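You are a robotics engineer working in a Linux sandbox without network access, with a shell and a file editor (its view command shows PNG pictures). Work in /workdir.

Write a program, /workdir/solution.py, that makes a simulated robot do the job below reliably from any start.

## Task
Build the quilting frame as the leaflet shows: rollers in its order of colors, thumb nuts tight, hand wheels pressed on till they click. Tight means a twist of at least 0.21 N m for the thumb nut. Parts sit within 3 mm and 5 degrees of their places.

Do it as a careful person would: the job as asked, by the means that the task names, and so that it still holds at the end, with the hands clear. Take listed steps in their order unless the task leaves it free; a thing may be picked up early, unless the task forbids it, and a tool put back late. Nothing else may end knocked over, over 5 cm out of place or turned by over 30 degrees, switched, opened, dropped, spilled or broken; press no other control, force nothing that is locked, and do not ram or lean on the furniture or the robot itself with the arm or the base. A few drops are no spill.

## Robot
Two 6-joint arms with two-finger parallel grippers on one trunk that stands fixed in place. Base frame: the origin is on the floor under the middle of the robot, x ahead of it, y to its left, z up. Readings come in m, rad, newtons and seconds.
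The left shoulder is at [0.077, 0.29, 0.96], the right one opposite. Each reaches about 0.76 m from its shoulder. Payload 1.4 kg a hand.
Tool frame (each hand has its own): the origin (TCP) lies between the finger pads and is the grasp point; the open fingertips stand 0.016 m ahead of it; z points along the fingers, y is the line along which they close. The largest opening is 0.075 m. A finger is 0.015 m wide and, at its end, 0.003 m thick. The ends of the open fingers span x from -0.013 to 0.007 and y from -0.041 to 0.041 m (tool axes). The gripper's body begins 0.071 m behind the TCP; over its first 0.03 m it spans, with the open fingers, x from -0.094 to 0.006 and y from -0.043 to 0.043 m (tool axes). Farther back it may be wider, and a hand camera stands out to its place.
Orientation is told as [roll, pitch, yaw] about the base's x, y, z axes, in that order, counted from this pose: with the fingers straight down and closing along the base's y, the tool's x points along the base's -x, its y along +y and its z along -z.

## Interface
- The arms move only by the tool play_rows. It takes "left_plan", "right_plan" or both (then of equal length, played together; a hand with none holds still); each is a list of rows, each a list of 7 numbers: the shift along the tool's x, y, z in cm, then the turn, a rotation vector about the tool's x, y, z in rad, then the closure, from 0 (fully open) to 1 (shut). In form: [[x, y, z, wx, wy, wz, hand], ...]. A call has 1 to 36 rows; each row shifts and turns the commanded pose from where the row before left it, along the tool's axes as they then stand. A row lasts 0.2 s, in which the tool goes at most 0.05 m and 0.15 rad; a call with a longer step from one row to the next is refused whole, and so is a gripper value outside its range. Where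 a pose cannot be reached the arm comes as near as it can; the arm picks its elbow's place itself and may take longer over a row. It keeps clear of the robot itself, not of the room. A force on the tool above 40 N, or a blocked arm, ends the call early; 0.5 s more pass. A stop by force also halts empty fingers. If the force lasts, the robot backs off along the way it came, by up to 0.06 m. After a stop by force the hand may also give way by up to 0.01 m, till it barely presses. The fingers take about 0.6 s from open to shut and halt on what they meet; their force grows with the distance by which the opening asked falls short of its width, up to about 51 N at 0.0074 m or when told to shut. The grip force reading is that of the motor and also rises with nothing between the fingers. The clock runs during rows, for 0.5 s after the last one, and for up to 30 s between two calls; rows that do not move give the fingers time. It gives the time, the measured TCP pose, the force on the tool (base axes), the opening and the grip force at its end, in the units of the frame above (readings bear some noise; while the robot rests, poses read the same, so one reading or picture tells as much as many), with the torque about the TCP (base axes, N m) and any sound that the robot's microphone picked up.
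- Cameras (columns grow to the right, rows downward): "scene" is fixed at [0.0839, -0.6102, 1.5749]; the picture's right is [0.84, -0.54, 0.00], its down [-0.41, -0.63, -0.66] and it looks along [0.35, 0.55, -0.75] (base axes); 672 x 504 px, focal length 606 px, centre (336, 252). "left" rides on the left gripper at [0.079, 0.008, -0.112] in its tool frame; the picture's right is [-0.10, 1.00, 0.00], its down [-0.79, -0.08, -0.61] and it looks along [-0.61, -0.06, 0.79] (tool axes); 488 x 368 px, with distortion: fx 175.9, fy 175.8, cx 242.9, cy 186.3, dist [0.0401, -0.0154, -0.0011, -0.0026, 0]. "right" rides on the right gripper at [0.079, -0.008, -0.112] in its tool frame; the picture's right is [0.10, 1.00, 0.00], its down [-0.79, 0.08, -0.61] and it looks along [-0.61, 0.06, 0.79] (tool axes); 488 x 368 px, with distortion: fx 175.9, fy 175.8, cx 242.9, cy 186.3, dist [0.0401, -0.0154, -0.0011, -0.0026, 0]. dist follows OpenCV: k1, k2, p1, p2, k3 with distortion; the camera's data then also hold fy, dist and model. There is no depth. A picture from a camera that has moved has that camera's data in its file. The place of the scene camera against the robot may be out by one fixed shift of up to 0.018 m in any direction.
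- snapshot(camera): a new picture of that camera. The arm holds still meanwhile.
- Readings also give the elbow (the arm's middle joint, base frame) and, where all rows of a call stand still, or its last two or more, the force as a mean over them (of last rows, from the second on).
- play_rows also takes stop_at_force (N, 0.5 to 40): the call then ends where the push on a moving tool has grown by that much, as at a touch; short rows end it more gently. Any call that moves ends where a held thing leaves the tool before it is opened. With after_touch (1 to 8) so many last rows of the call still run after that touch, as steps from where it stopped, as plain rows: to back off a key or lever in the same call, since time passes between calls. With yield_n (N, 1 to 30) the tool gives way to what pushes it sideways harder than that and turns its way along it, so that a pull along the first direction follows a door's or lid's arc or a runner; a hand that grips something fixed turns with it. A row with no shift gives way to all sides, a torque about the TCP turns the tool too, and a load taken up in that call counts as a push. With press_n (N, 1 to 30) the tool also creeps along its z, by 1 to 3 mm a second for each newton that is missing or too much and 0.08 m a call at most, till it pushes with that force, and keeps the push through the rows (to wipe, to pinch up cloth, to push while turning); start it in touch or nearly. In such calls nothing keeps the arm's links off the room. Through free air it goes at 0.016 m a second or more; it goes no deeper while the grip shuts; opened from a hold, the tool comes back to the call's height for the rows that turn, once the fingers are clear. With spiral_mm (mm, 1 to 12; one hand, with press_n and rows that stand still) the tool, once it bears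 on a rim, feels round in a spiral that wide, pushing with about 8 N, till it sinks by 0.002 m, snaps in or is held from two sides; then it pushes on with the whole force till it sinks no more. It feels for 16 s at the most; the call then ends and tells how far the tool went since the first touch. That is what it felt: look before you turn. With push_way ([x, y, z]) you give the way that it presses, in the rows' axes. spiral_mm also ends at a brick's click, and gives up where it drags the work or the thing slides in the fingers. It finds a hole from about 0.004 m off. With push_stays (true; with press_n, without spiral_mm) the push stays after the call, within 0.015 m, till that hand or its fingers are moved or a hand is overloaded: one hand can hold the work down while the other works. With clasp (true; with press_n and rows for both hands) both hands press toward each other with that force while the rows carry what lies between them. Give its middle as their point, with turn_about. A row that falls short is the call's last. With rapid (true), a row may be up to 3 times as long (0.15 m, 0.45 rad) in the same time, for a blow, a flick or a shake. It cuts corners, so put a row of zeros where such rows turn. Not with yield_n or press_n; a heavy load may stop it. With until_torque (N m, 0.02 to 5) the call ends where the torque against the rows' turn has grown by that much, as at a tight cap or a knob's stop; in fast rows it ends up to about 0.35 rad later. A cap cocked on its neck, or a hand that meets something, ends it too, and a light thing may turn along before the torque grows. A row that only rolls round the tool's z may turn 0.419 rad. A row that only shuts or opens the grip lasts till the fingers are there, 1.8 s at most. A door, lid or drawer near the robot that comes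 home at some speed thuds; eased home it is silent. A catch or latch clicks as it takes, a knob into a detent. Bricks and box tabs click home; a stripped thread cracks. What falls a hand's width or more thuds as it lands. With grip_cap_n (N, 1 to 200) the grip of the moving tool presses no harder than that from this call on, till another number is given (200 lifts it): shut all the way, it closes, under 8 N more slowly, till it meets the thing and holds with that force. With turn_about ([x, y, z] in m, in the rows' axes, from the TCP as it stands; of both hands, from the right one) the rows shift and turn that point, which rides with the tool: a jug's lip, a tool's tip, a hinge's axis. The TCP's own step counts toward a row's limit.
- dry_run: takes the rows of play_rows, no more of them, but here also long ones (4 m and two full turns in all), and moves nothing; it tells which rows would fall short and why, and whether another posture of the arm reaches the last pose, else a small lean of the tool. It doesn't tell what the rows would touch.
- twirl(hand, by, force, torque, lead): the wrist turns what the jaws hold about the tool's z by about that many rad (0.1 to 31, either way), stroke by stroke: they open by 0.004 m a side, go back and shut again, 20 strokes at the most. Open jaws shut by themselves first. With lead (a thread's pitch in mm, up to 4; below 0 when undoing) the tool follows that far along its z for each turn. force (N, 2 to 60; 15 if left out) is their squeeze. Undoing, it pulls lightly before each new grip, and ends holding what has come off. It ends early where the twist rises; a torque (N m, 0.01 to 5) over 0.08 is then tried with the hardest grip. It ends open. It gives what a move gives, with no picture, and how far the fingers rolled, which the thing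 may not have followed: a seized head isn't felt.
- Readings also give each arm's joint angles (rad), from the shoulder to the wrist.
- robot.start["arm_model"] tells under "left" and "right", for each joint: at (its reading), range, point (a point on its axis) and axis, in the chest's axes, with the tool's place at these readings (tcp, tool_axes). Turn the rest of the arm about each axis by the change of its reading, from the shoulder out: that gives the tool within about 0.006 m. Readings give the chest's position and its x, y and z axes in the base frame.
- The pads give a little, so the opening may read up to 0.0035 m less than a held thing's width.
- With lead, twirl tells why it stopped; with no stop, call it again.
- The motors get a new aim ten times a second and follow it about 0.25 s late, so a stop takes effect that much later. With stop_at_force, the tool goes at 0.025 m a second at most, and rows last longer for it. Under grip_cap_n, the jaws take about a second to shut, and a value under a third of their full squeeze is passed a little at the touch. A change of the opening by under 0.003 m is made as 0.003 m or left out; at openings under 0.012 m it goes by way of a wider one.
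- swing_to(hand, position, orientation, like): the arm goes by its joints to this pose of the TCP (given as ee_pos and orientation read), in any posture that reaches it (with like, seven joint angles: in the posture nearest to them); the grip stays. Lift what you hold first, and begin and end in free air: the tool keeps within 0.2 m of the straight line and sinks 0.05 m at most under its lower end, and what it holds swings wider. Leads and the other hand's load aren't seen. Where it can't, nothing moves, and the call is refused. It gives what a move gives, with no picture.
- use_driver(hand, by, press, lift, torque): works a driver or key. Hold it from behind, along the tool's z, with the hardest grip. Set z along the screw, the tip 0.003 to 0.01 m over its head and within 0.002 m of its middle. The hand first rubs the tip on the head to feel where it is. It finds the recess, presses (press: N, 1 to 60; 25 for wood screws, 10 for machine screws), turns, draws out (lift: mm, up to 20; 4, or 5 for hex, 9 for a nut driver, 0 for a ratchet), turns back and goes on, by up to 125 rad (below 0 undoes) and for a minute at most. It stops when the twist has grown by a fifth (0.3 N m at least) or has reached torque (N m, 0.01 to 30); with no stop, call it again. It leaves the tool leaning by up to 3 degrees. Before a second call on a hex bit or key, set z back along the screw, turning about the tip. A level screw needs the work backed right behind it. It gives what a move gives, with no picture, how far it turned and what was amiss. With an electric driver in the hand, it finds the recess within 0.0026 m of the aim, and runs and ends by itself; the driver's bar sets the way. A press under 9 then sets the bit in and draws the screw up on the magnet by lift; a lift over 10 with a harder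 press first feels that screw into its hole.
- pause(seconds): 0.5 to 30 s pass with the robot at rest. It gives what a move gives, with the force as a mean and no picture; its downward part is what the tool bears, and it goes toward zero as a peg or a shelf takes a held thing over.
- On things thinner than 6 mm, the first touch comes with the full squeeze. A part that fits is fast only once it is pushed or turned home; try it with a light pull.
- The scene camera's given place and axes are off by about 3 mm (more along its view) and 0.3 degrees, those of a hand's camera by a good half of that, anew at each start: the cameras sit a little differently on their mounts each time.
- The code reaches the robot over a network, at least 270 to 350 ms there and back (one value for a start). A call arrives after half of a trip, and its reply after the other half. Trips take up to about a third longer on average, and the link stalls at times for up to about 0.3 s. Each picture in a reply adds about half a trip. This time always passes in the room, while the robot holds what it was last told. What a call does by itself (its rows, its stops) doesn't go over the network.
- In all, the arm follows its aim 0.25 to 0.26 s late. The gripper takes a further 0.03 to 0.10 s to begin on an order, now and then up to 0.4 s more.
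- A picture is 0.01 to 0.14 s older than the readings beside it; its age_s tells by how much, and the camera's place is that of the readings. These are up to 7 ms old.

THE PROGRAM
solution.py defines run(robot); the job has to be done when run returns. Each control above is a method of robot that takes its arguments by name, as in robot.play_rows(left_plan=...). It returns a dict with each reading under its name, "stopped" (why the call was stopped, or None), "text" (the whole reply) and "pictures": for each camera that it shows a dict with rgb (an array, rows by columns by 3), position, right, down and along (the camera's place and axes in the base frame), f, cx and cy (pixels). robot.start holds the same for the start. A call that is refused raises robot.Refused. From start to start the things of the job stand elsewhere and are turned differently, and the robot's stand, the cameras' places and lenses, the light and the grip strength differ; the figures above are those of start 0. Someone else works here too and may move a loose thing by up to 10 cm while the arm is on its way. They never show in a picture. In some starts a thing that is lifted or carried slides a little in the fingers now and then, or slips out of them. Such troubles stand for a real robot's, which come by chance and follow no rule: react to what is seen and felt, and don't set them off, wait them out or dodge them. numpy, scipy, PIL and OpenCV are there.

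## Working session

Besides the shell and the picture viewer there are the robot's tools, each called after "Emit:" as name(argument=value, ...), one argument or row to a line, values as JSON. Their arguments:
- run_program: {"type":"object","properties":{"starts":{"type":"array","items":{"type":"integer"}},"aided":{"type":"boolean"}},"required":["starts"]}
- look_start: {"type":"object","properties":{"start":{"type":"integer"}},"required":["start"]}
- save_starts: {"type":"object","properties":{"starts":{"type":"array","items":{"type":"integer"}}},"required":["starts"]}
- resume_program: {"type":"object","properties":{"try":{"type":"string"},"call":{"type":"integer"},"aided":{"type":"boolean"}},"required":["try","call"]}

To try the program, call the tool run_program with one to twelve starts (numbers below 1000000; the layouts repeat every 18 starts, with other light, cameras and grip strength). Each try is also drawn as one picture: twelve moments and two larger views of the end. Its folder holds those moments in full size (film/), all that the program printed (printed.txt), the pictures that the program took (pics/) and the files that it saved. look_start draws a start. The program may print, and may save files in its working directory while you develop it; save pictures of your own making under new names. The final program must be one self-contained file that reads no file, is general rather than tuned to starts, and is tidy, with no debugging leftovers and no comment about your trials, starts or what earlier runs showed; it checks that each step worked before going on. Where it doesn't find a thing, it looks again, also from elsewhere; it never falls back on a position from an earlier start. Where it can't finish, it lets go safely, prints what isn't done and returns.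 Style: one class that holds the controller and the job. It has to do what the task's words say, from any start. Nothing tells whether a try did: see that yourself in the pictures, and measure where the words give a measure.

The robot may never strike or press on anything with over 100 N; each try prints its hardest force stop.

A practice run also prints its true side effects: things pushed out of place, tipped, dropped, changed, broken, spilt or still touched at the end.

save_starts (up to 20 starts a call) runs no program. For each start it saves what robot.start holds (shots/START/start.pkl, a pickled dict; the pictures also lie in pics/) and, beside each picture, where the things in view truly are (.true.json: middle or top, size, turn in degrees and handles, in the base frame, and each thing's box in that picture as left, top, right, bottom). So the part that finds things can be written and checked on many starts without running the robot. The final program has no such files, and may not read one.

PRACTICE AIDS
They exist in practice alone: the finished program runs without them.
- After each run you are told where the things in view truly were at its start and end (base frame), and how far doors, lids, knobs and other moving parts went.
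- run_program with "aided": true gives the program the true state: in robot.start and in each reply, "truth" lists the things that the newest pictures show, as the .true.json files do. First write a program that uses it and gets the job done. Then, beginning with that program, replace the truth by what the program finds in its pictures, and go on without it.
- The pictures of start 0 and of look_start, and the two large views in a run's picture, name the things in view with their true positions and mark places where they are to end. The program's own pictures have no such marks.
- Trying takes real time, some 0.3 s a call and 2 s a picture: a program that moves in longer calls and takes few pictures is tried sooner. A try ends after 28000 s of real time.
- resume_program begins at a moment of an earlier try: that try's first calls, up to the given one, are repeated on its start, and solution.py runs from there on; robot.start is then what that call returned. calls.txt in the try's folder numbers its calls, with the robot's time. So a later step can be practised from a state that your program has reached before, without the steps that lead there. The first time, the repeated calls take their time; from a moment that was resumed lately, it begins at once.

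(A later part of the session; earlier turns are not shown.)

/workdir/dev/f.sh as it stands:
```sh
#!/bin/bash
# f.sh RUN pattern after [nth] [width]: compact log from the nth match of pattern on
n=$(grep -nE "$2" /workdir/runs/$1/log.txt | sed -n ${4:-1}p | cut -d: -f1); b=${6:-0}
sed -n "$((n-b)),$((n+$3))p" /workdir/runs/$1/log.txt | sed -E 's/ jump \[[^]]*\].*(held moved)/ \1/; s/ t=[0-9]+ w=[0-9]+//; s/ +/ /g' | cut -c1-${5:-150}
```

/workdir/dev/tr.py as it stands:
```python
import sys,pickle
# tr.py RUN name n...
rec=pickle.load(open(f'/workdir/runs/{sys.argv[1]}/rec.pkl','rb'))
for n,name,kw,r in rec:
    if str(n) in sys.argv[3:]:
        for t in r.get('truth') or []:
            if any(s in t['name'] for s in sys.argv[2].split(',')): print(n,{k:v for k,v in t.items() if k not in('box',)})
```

View /workdir/v/a.png

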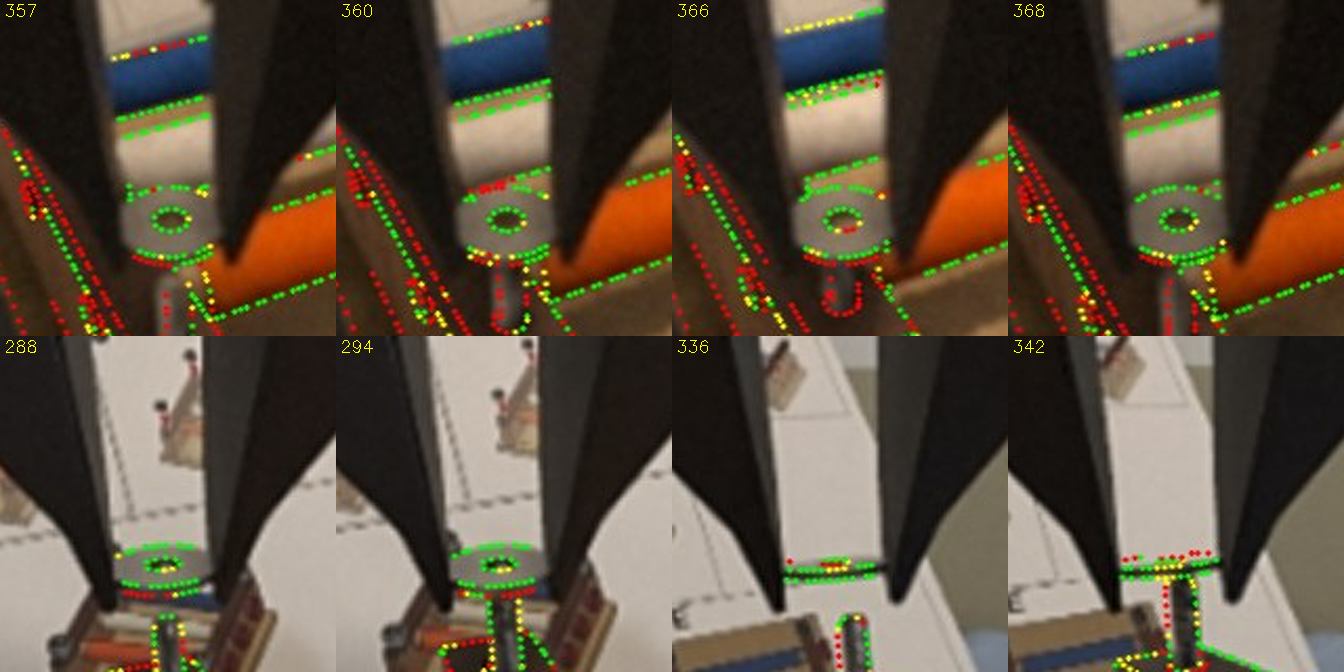

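```bash
cd /workdir && python3 dev/tr.py 024_start14 washer,base 360 366 371 377 388 399 | grep -vE "0.828|0.756|0.755" | cut -c1-170; dev/f.sh 024_start14 "washer catches" 36 1 110 | grep -E "look|PRINT|z 11[0-7]"; grep -E "look (357|360|366)" runs/024_start14/log.txt | sed -E 's/ +/ /g' | cut -c1-220
```

```text
360 {'name': 'frame base', 'centre': [0.489, -0.033, 0.792], 'size': [0.25, 0.225, 0.105], 'yaw': -101.0, 'tilt': 0, 'foot_top_z': [0.74, 0.845]}
360 {'name': 'washer', 'centre': [0.48, 0.464, 0.752], 'size': [0.022, 0.022, 0.002], 'yaw': -17.0, 'tilt': 33, 'foot_top_z': [0.744, 0.76]}
360 {'name': 'washer', 'centre': [0.418, 0.081, 0.852], 'size': [0.022, 0.022, 0.002], 'yaw': -55.0, 'tilt': 2, 'foot_top_z': [0.85, 0.853]}
366 {'name': 'frame base', 'centre': [0.489, -0.033, 0.792], 'size': [0.25, 0.225, 0.105], 'yaw': -101.0, 'tilt': 0, 'foot_top_z': [0.74, 0.845]}
366 {'name': 'washer', 'centre': [0.48, 0.464, 0.752], 'size': [0.022, 0.022, 0.002], 'yaw': -17.0, 'tilt': 33, 'foot_top_z': [0.744, 0.76]}
366 {'name': 'washer', 'centre': [0.418, 0.08, 0.846], 'size': [0.022, 0.022, 0.002], 'yaw': -55.0, 'tilt': 2, 'foot_top_z': [0.845, 0.848]}
371 {'name': 'frame base', 'centre': [0.489, -0.033, 0.792], 'size': [0.25, 0.225, 0.105], 'yaw': -101.0, 'tilt': 0, 'foot_top_z': [0.74, 0.845]}
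371 {'name': 'washer', 'centre': [0.48, 0.464, 0.752], 'size': [0.022, 0.022, 0.002], 'yaw': -17.0, 'tilt': 33, 'foot_top_z': [0.744, 0.76]}
371 {'name': 'washer', 'centre': [0.421, 0.078, 0.85], 'size': [0.022, 0.022, 0.002], 'yaw': -54.0, 'tilt': 2, 'foot_top_z': [0.849, 0.852]}
377 {'name': 'frame base', 'centre': [0.489, -0.033, 0.792], 'size': [0.25, 0.225, 0.105], 'yaw': -101.0, 'tilt': 0, 'foot_top_z': [0.74, 0.845]}
377 {'name': 'washer', 'centre': [0.48, 0.464, 0.752], 'size': [0.022, 0.022, 0.002], 'yaw': -17.0, 'tilt': 33, 'foot_top_z': [0.744, 0.76]}
377 {'name': 'washer', 'centre': [0.417, 0.081, 0.846], 'size': [0.022, 0.022, 0.002], 'yaw': -54.0, 'tilt': 2, 'foot_top_z': [0.845, 0.847]}
388 {'name': 'frame base', 'centre': [0.49, -0.033, 0.792], 'size': [0.25, 0.225, 0.105], 'yaw': -101.0, 'tilt': 0, 'foot_top_z': [0.74, 0.845]}
388 {'name': 'washer', 'centre': [0.48, 0.464, 0.752], 'size': [0.022, 0.022, 0.002], 'yaw': -17.0, 'tilt': 33, 'foot_top_z': [0.744, 0.76]}
388 {'name': 'washer', 'centre': [0.418, 0.08, 0.846], 'size': [0.022, 0.022, 0.002], 'yaw': -54.0, 'tilt': 1, 'foot_top_z': [0.845, 0.847]}
399 {'name': 'frame base', 'centre': [0.49, -0.033, 0.792], 'size': [0.25, 0.225, 0.105], 'yaw': -101.0, 'tilt': 0, 'foot_top_z': [0.74, 0.845]}
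399 {'name': 'washer', 'centre': [0.48, 0.464, 0.752], 'size': [0.022, 0.022, 0.002], 'yaw': -17.0, 'tilt': 33, 'foot_top_z': [0.744, 0.76]}
399 {'name': 'washer', 'centre': [0.418, 0.08, 0.846], 'size': [0.022, 0.022, 0.002], 'yaw': -54.0, 'tilt': 1, 'foot_top_z': [0.845, 0.847]}
PRINT The washer catches on its way in.
[368] look 368 left held moved [-0.002 -0.039 0.322 0.188 -0.01 -0.004]
[371] look 371 left held moved [ 0.018 0.067 0.196 -0.273 0.071 0.085]
[373] steer l err [-1.4 1.1 -0.6 0.3 0.3 0.4] F [-2.1, 1.4, 5.0] z 117.1
[374] steer l err [-1.8 1.1 1.9 0.5 0.1 -0.1] F [1.6, -0.2, 12.6] z 116.6
[375] steer l err [-1.8 1.2 4. 0.6 0.1 -0.2] F [-5.1, 3.8, 15.7] z 115.7
[376] steer l err [-1.5 1.6 6.3 0.4 0. -0.3] F [-2.0, 2.4, 22.5] z 115.0
[377] look 377 left held moved [ 0.003 0.048 -0.079 -0.081 0.018 0.022]
PRINT The washer catches on its way in.
[379] look 379 left held moved [ 0.002 -0.046 0.211 -0.1 0.031 0.038]
[382] look 382 left held moved [-0.026 -0.006 0.06 -0.077 0.013 0.014]
[384] steer l err [-0.2 0.2 -0.7 -0. 0.2 -0. ] F [-0.9, 0.4, 4.8] z 117.2
[385] steer l err [-0.5 0.4 1.4 -0.1 0.1 -0. ] F [0.5, 0.0, 11.6] z 116.3
[386] steer l err [-0.8 0.3 3.4 -0.3 -0.1 -0.1] F [-4.0, 1.6, 16.7] z 115.3
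[387] steer l err [-0.9 0.4 5.9 -0.3 -0.2 -0.1] F [-2.1, 1.1, 21.3] z 114.8
[388] look 388 left held moved [-0.009 0.026 -0.003 -0.131 0.033 0.039]
PRINT The washer catches on its way in.
[390] look 390 left held moved [ 0.019 -0.068 0.228 0.249 -0.006 0.003]
[393] look 393 left held moved [-0.005 -0.035 0.102 0.006 0.001 0.002]
[396] steer l err [-0.3 -0.4 1.5 -0. 0. -0.2] F [0.4, 0.2, 13.4] z 116.7
[397] steer l err [-0.1 -0.5 3.4 -0. 0. -0.2] F [-5.4, 3.7, 15.7] z 115.6
[398] steer l err [-0.3 -0.4 5.7 -0. 0. -0.2] F [-4.3, 2.9, 22.9] z 114.8
[399] look 399 left held moved [ 0.006 0.016 -0.059 0.098 0.023 0.036]
PRINT The washer catches on its way in.
[401] look 401 left held moved [ 0.018 0.068 0.255 -0.35 0.065 0.073]
[357 t=761 w=706] look 357 left jump [-0.652 0.505 0.085 -0.161 0.024 -0.163] ba8/191 or7/95 bl6/16 ch3/57 ch7/44 ra7/62 ra4/54 cr7/226 wh6/52 wh7/13 nu8/13 nu7/17 nu6/13 nu8/17 wa6/16 held moved [ 0.208 0.018 0.565 0.21
[360 t=766 w=712] look 360 left jump [ 0.615 0.431 0.839 -0.022 -0.155 0.202] ba8/189 or8/83 bl8/17 ch3/54 ch6/54 ra7/63 ra3/53 cr7/225 wh6/46 nu7/12 nu7/15 nu7/11 nu7/17 wa8/15 held moved [ 0.032 -0.005 0.157 0.04 0.023
[366 t=775 w=729] look 366 left jump [ 0.031 -0.063 1.794 -0.086 -0.195 0.005] ba8/194 or9/60 bl8/11 ch3/58 ch6/55 ra7/67 ra4/50 cr7/233 wh5/41 nu7/12 nu7/16 nu7/10 nu8/17 wa8/17 held moved [-0.007 -0.01 0.108 -0.039 0.0
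```

```bash
cd /workdir && grep -E "TAKE|FIND|PRINT|!!|truth" runs/024_start12/log.txt | tail -18 | cut -c1-200 | head -9; echo; dev/f.sh 024_start10 "PUT orange" 40 1 150 | grep -v "look.*jump" | head -36; python3 dev/tr.py 024_start10 orange,cheek 120 121 122 123 124 125 126 127 128 129 130| cut -c1-170 | grep orange
```

```text
[16 t=36 w=83] TAKE cheek [ 0.534 -0.253  0.74 ] right merit 0.78 [-3.277  0.    38.294] tilt 55
[27 t=83 w=105]   truth cheek belief-true [  0.7 -10.    2. ] yaw -4.1 [0.53, -0.244, 0.832] -94.0 1 [0.803, 0.862]
[45 t=121 w=141]   truth cheek belief-true [ 1.7 -9.5  0.1] yaw 0.4 [0.56, 0.103, 0.786] -89.0 0 [0.758, 0.813]
[48 t=126 w=145]   truth cheek belief-true [  0.4 -10.4  -0. ] yaw 0.4 [0.56, 0.103, 0.785] -89.0 0 [0.758, 0.813]
[48 t=126 w=145] TAKE cheek [ 0.502 -0.19   0.74 ] right merit 0.79 [-1.69   0.    39.625] tilt 25
   !! 57 play_rows stopped in row 6 (right hand): the held thing left the tool; the commanded pose is now the measured one {}
PRINT Mishap: an arm was stopped on its way: stopped in row 6 (right hand): the held thing left the tool; the commanded pose is now the measured one.
[64 t=161 w=166] FIND cheek (array([ 0.506, -0.193,  0.795]), array([-0.,  0., -1.])) ['0.68/0.91', '0.69/0.90', '0.39/0.52', '0.34/0.49']
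[64 t=161 w=166]   truth cheek belief-true [ 1.2 -8.6 55. ] yaw 5.4 [0.505, -0.184, 0.767] -85.0 0 [0.74, 0.795]

[131] PUT orange [-0.058 0. 0.067]
[131] TAKE orange [0.556 0.177 0.76 ] left merit 0.92 [-1.736 0. 9.848] tilt 10
[136] steer l err [-0. -0.9 -0.2 0.2 -0.1 -0.3] F [0.7, -0.8, 1.4] z 52.5
[138] steer l err [ 0.2 0.1 0.5 -0.1 -0.1 0.1] F [-1.4, 0.8, 2.3] z 41.7
[139] steer l err [ 0.6 -0. 0.2 -0.1 -0. 0.1] F [-1.5, -0.4, 1.5] z 29.8
[140] jaws [('l', 0, 0.0238, 51.0)]
[142] look 142 left held moved [-0.462 0.196 0.817 -0.614 0.078 0.011]
[142] truth orange belief-true [ 2. 11.3 0.4] yaw 4.5 [0.547, 0.165, 0.825] -86.0 90 [0.81, 0.841]
[144] look 144 left held moved [ 0.039 0.177 0.013 -0.11 -0.012 0.032]
[145] steer l err [-3.2 2. -3.4 0.7 0.7 -0.2] F [-2.8, 3.6, 1.5] z 101.5
[146] steer l err [-0.9 -0.1 -0.8 0. 0. -0.2] F [-1.2, 2.3, 0.8] z 100.1
[147] look 147 left held moved [-0.058 -0.071 -0.399 0.139 -0.014 0.006]
[148] steer l err [-1.5 0.4 -2.1 0. 0.1 -0.1] F [0.2, 0.6, 2.1] z 95.6
[149] steer l err [-0.7 0.3 -1.7 0.2 0.2 -0. ] F [-3.6, 3.3, 2.2] z 92.0
[150] steer l err [ 0.3 -0.2 -0.5 -0.1 -0.1 -0. ] F [-0.3, 0.0, 1.8] z 89.2
[151] steer l err [ 0.5 0.1 1. -0.1 -0.2 0.1] F [-1.2, -0.7, 2.6] z 86.7
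[152] steer l err [-2.5 0.1 -1.4 0.5 0.3 -0.3] F [2.1, -4.1, -4.2] z 84.3
[153] look 153 left held moved [ 0.002 -0.111 0.237 -0.21 0.003 0.051]
[154] steer l err [-0.7 0.1 0.1 -0.1 0.1 0. ] F [-4.3, 2.0, 2.0] z 81.7
[155] steer l err [-0.4 0.1 -0.1 -0. 0.1 0.1] F [-1.7, 2.8, 1.4] z 76.5
[156] steer l err [-0.6 -0.1 -0.6 -0. 0. -0.1] F [-1.2, 3.2, 1.8] z 72.0
[157] steer l err [ 0. -0.8 0.9 0.2 0. -0.3] F [-3.4, 3.7, 2.6] z 71.5
[158] look 158 left held moved [-0.009 -0.068 -0.016 -0.548 0.048 0.052]
[158] truth orange belief-true [ 2.2 8. -0.1] yaw 73.2 [0.473, -0.028, 0.807] -17.0 90 [0.79, 0.825]
[159] jaws [('l', 0.035, 0.0347, 0.1)]
PRINT Mishap: the orange does not sit in its place.
[166] CHECKPOINT lost166
120 {'name': 'orange roller', 'centre': [0.549, 0.166, 0.76], 'size': [0.025, 0.025, 0.238], 'yaw': -86.0, 'tilt': 90, 'foot_top_z': [0.745, 0.775]}
121 {'name': 'orange roller', 'centre': [0.549, 0.166, 0.76], 'size': [0.025, 0.025, 0.238], 'yaw': -86.0, 'tilt': 90, 'foot_top_z': [0.745, 0.775]}
122 {'name': 'orange roller', 'centre': [0.549, 0.166, 0.76], 'size': [0.025, 0.025, 0.238], 'yaw': -86.0, 'tilt': 90, 'foot_top_z': [0.745, 0.775]}
123 {'name': 'orange roller', 'centre': [0.549, 0.166, 0.76], 'size': [0.025, 0.025, 0.238], 'yaw': -86.0, 'tilt': 90, 'foot_top_z': [0.745, 0.775]}
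124 {'name': 'orange roller', 'centre': [0.549, 0.166, 0.76], 'size': [0.025, 0.025, 0.238], 'yaw': -86.0, 'tilt': 90, 'foot_top_z': [0.745, 0.775]}
125 {'name': 'orange roller', 'centre': [0.549, 0.166, 0.76], 'size': [0.025, 0.025, 0.238], 'yaw': -86.0, 'tilt': 90, 'foot_top_z': [0.745, 0.775]}
126 {'name': 'orange roller', 'centre': [0.549, 0.166, 0.76], 'size': [0.025, 0.025, 0.238], 'yaw': -86.0, 'tilt': 90, 'foot_top_z': [0.745, 0.775]}
127 {'name': 'orange roller', 'centre': [0.549, 0.166, 0.76], 'size': [0.025, 0.025, 0.238], 'yaw': -86.0, 'tilt': 90, 'foot_top_z': [0.745, 0.775]}
128 {'name': 'orange roller', 'centre': [0.549, 0.166, 0.76], 'size': [0.025, 0.025, 0.238], 'yaw': -86.0, 'tilt': 90, 'foot_top_z': [0.745, 0.775]}
129 {'name': 'orange roller', 'centre': [0.549, 0.166, 0.76], 'size': [0.025, 0.025, 0.238], 'yaw': -86.0, 'tilt': 90, 'foot_top_z': [0.745, 0.775]}
130 {'name': 'orange roller', 'centre': [0.549, 0.166, 0.76], 'size': [0.025, 0.025, 0.238], 'yaw': -86.0, 'tilt': 90, 'foot_top_z': [0.745, 0.775]}
```

```bash
cd /workdir && ls -la . src dev && wc -l src/*.py
```

```text
.:
total 160
drwxr-xr-x 12 agent agent   4096 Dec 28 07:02 .
drwxr-xr-x 22 root  root    4096 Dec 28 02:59 ..
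drwxr-xr-x  2 agent agent   4096 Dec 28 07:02 __pycache__
drwxr-xr-x  2 agent agent   4096 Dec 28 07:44 dev
drwxr-xr-x  2 agent agent   4096 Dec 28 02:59 pics
drwxr-xr-x 45 agent agent   4096 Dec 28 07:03 runs
drwxr-xr-x 20 agent agent   4096 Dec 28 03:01 shots
-rw-r--r--  1 agent agent 103179 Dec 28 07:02 solution.py
drwxr-xr-x  2 agent agent   4096 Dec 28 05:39 src
drwxr-xr-x  2 agent agent   4096 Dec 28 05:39 src_ctx4
drwxr-xr-x  2 agent agent   4096 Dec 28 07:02 src_ctx5
drwxr-xr-x  3 agent agent   4096 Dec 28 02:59 start0
drwxr-xr-x  2 agent agent   4096 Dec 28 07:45 v

dev:
total 340
drwxr-xr-x  2 agent agent  4096 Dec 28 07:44 .
drwxr-xr-x 12 agent agent  4096 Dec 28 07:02 ..
-rw-r--r--  1 agent agent  2643 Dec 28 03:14 ba.py
-rw-r--r--  1 agent agent 15689 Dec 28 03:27 ba0.pkl
-rw-r--r--  1 agent agent 15689 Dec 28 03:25 ba16.pkl
-rw-r--r--  1 agent agent 15689 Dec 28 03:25 ba4.pkl
-rw-r--r--  1 agent agent 15689 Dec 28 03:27 ba9.pkl
-rw-r--r--  1 agent agent   945 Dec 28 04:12 c1.py
-rw-r--r--  1 agent agent  1749 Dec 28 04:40 c2.py
-rw-r--r--  1 agent agent   583 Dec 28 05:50 c3.py
-rw-r--r--  1 agent agent  1777 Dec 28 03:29 ctl0.py
-rw-r--r--  1 agent agent   830 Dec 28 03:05 e1.py
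-rw-r--r--  1 agent agent  1573 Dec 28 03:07 e2.py
-rw-r--r--  1 agent agent  1462 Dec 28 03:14 e3.py
-rw-r--r--  1 agent agent  2743 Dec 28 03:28 e4.py
-rw-r--r--  1 agent agent   798 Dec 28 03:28 e5.py
-rw-r--r--  1 agent agent  1622 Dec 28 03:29 e6.py
-rw-r--r--  1 agent agent   894 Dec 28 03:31 e7.py
-rw-r--r--  1 agent agent   297 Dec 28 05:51 ed.py
-rwxr-xr-x  1 agent agent   340 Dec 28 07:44 f.sh
-rw-r--r--  1 agent agent  1238 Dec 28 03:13 f1.py
-rw-r--r--  1 agent agent  1550 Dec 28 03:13 f2.py
-rw-r--r--  1 agent agent  1029 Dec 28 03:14 f3.py
-rw-r--r--  1 agent agent  1920 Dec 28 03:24 f4.py
-rw-r--r--  1 agent agent  6247 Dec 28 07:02 harness.py
-rw-r--r--  1 agent agent  2534 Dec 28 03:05 kin.py
-rw-r--r--  1 agent agent  1049 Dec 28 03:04 kin0.py
-rw-r--r--  1 agent agent  1816 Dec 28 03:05 kin_.py
-rwxr-xr-x  1 agent agent   309 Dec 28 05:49 lg.sh
-rw-r--r--  1 agent agent  3418 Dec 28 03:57 lib.py
-rw-r--r--  1 agent agent   449 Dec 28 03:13 load.py
-rwxr-xr-x  1 agent agent   361 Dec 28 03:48 mk.sh
-rw-r--r--  1 agent agent  4245 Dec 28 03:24 models.py
-rw-r--r--  1 agent agent   786 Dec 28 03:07 mont.py
-rw-r--r--  1 agent agent   457 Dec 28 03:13 mount.pkl
-rw-r--r--  1 agent agent   341 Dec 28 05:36 off.py
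-rw-r--r--  1 agent agent   786 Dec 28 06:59 ov.py
-rw-r--r--  1 agent agent  1014 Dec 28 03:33 plot.py
-rw-r--r--  1 agent agent   816 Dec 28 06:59 q1.py
-rw-r--r--  1 agent agent  1014 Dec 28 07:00 q2.py
-rw-r--r--  1 agent agent   821 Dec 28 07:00 q3.py
-rw-r--r--  1 agent agent   557 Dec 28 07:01 q4.py
-rw-r--r--  1 agent agent  1977 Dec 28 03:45 s1.py
-rw-r--r--  1 agent agent  1035 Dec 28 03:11 stiff.py
-rw-r--r--  1 agent agent   951 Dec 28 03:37 t1.py
-rw-r--r--  1 agent agent   873 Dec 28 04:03 t10.py
-rw-r--r--  1 agent agent   656 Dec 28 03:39 t2.py
-rw-r--r--  1 agent agent   549 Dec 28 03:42 t3.py
-rw-r--r--  1 agent agent   747 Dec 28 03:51 t4.py
-rw-r--r--  1 agent agent  1256 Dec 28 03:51 t5.py
-rw-r--r--  1 agent agent  1589 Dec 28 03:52 t6.py
-rw-r--r--  1 agent agent   474 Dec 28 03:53 t7.py
-rw-r--r--  1 agent agent  1627 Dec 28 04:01 t8.py
-rw-r--r--  1 agent agent  1250 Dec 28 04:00 t9.py
-rw-r--r--  1 agent agent   325 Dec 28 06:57 tr.py
-rw-r--r--  1 agent agent  1232 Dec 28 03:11 tri.py
-rw-r--r--  1 agent agent  9298 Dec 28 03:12 vis.py
-rw-r--r--  1 agent agent  1514 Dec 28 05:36 w1.py
-rw-r--r--  1 agent agent   401 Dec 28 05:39 w2.py
-rw-r--r--  1 agent agent    25 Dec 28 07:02 x0.py
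-rw-r--r--  1 agent agent  1216 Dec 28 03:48 x1.py
-rw-r--r--  1 agent agent   325 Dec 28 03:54 x2.py
-rw-r--r--  1 agent agent   695 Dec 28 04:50 x3.py
-rw-r--r--  1 agent agent  1758 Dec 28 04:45 x4.py
-rw-r--r--  1 agent agent   578 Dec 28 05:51 x5.py
-rw-r--r--  1 agent agent  1170 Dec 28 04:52 x6.py
-rw-r--r--  1 agent agent  1521 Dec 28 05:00 x7.py
-rw-r--r--  1 agent agent  1063 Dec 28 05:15 x8.py
-rw-r--r--  1 agent agent   181 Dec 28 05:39 x9.py

src:
total 124
drwxr-xr-x  2 agent agent  4096 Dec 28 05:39 .
drwxr-xr-x 12 agent agent  4096 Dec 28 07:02 ..
-rw-r--r--  1 agent agent  4951 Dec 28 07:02 a_geo.py
-rw-r--r--  1 agent agent  9240 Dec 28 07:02 b_shapes.py
-rw-r--r--  1 agent agent 12476 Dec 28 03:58 c_vision.py
-rw-r--r--  1 agent agent  7740 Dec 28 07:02 d_reach.py
-rw-r--r--  1 agent agent 10291 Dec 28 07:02 e_belief.py
-rw-r--r--  1 agent agent 11086 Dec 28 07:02 f_motion.py
-rw-r--r--  1 agent agent  9450 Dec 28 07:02 g_finding.py
-rw-r--r--  1 agent agent  8641 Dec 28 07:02 h_handling.py
-rw-r--r--  1 agent agent  7854 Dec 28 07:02 i_job.py
-rw-r--r--  1 agent agent 15170 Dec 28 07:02 j_fit.py
  139 src/a_geo.py
  172 src/b_shapes.py
  233 src/c_vision.py
  144 src/d_reach.py
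  209 src/e_belief.py
  201 src/f_motion.py
  161 src/g_finding.py
  164 src/h_handling.py
  134 src/i_job.py
  299 src/j_fit.py
 1856 total
```

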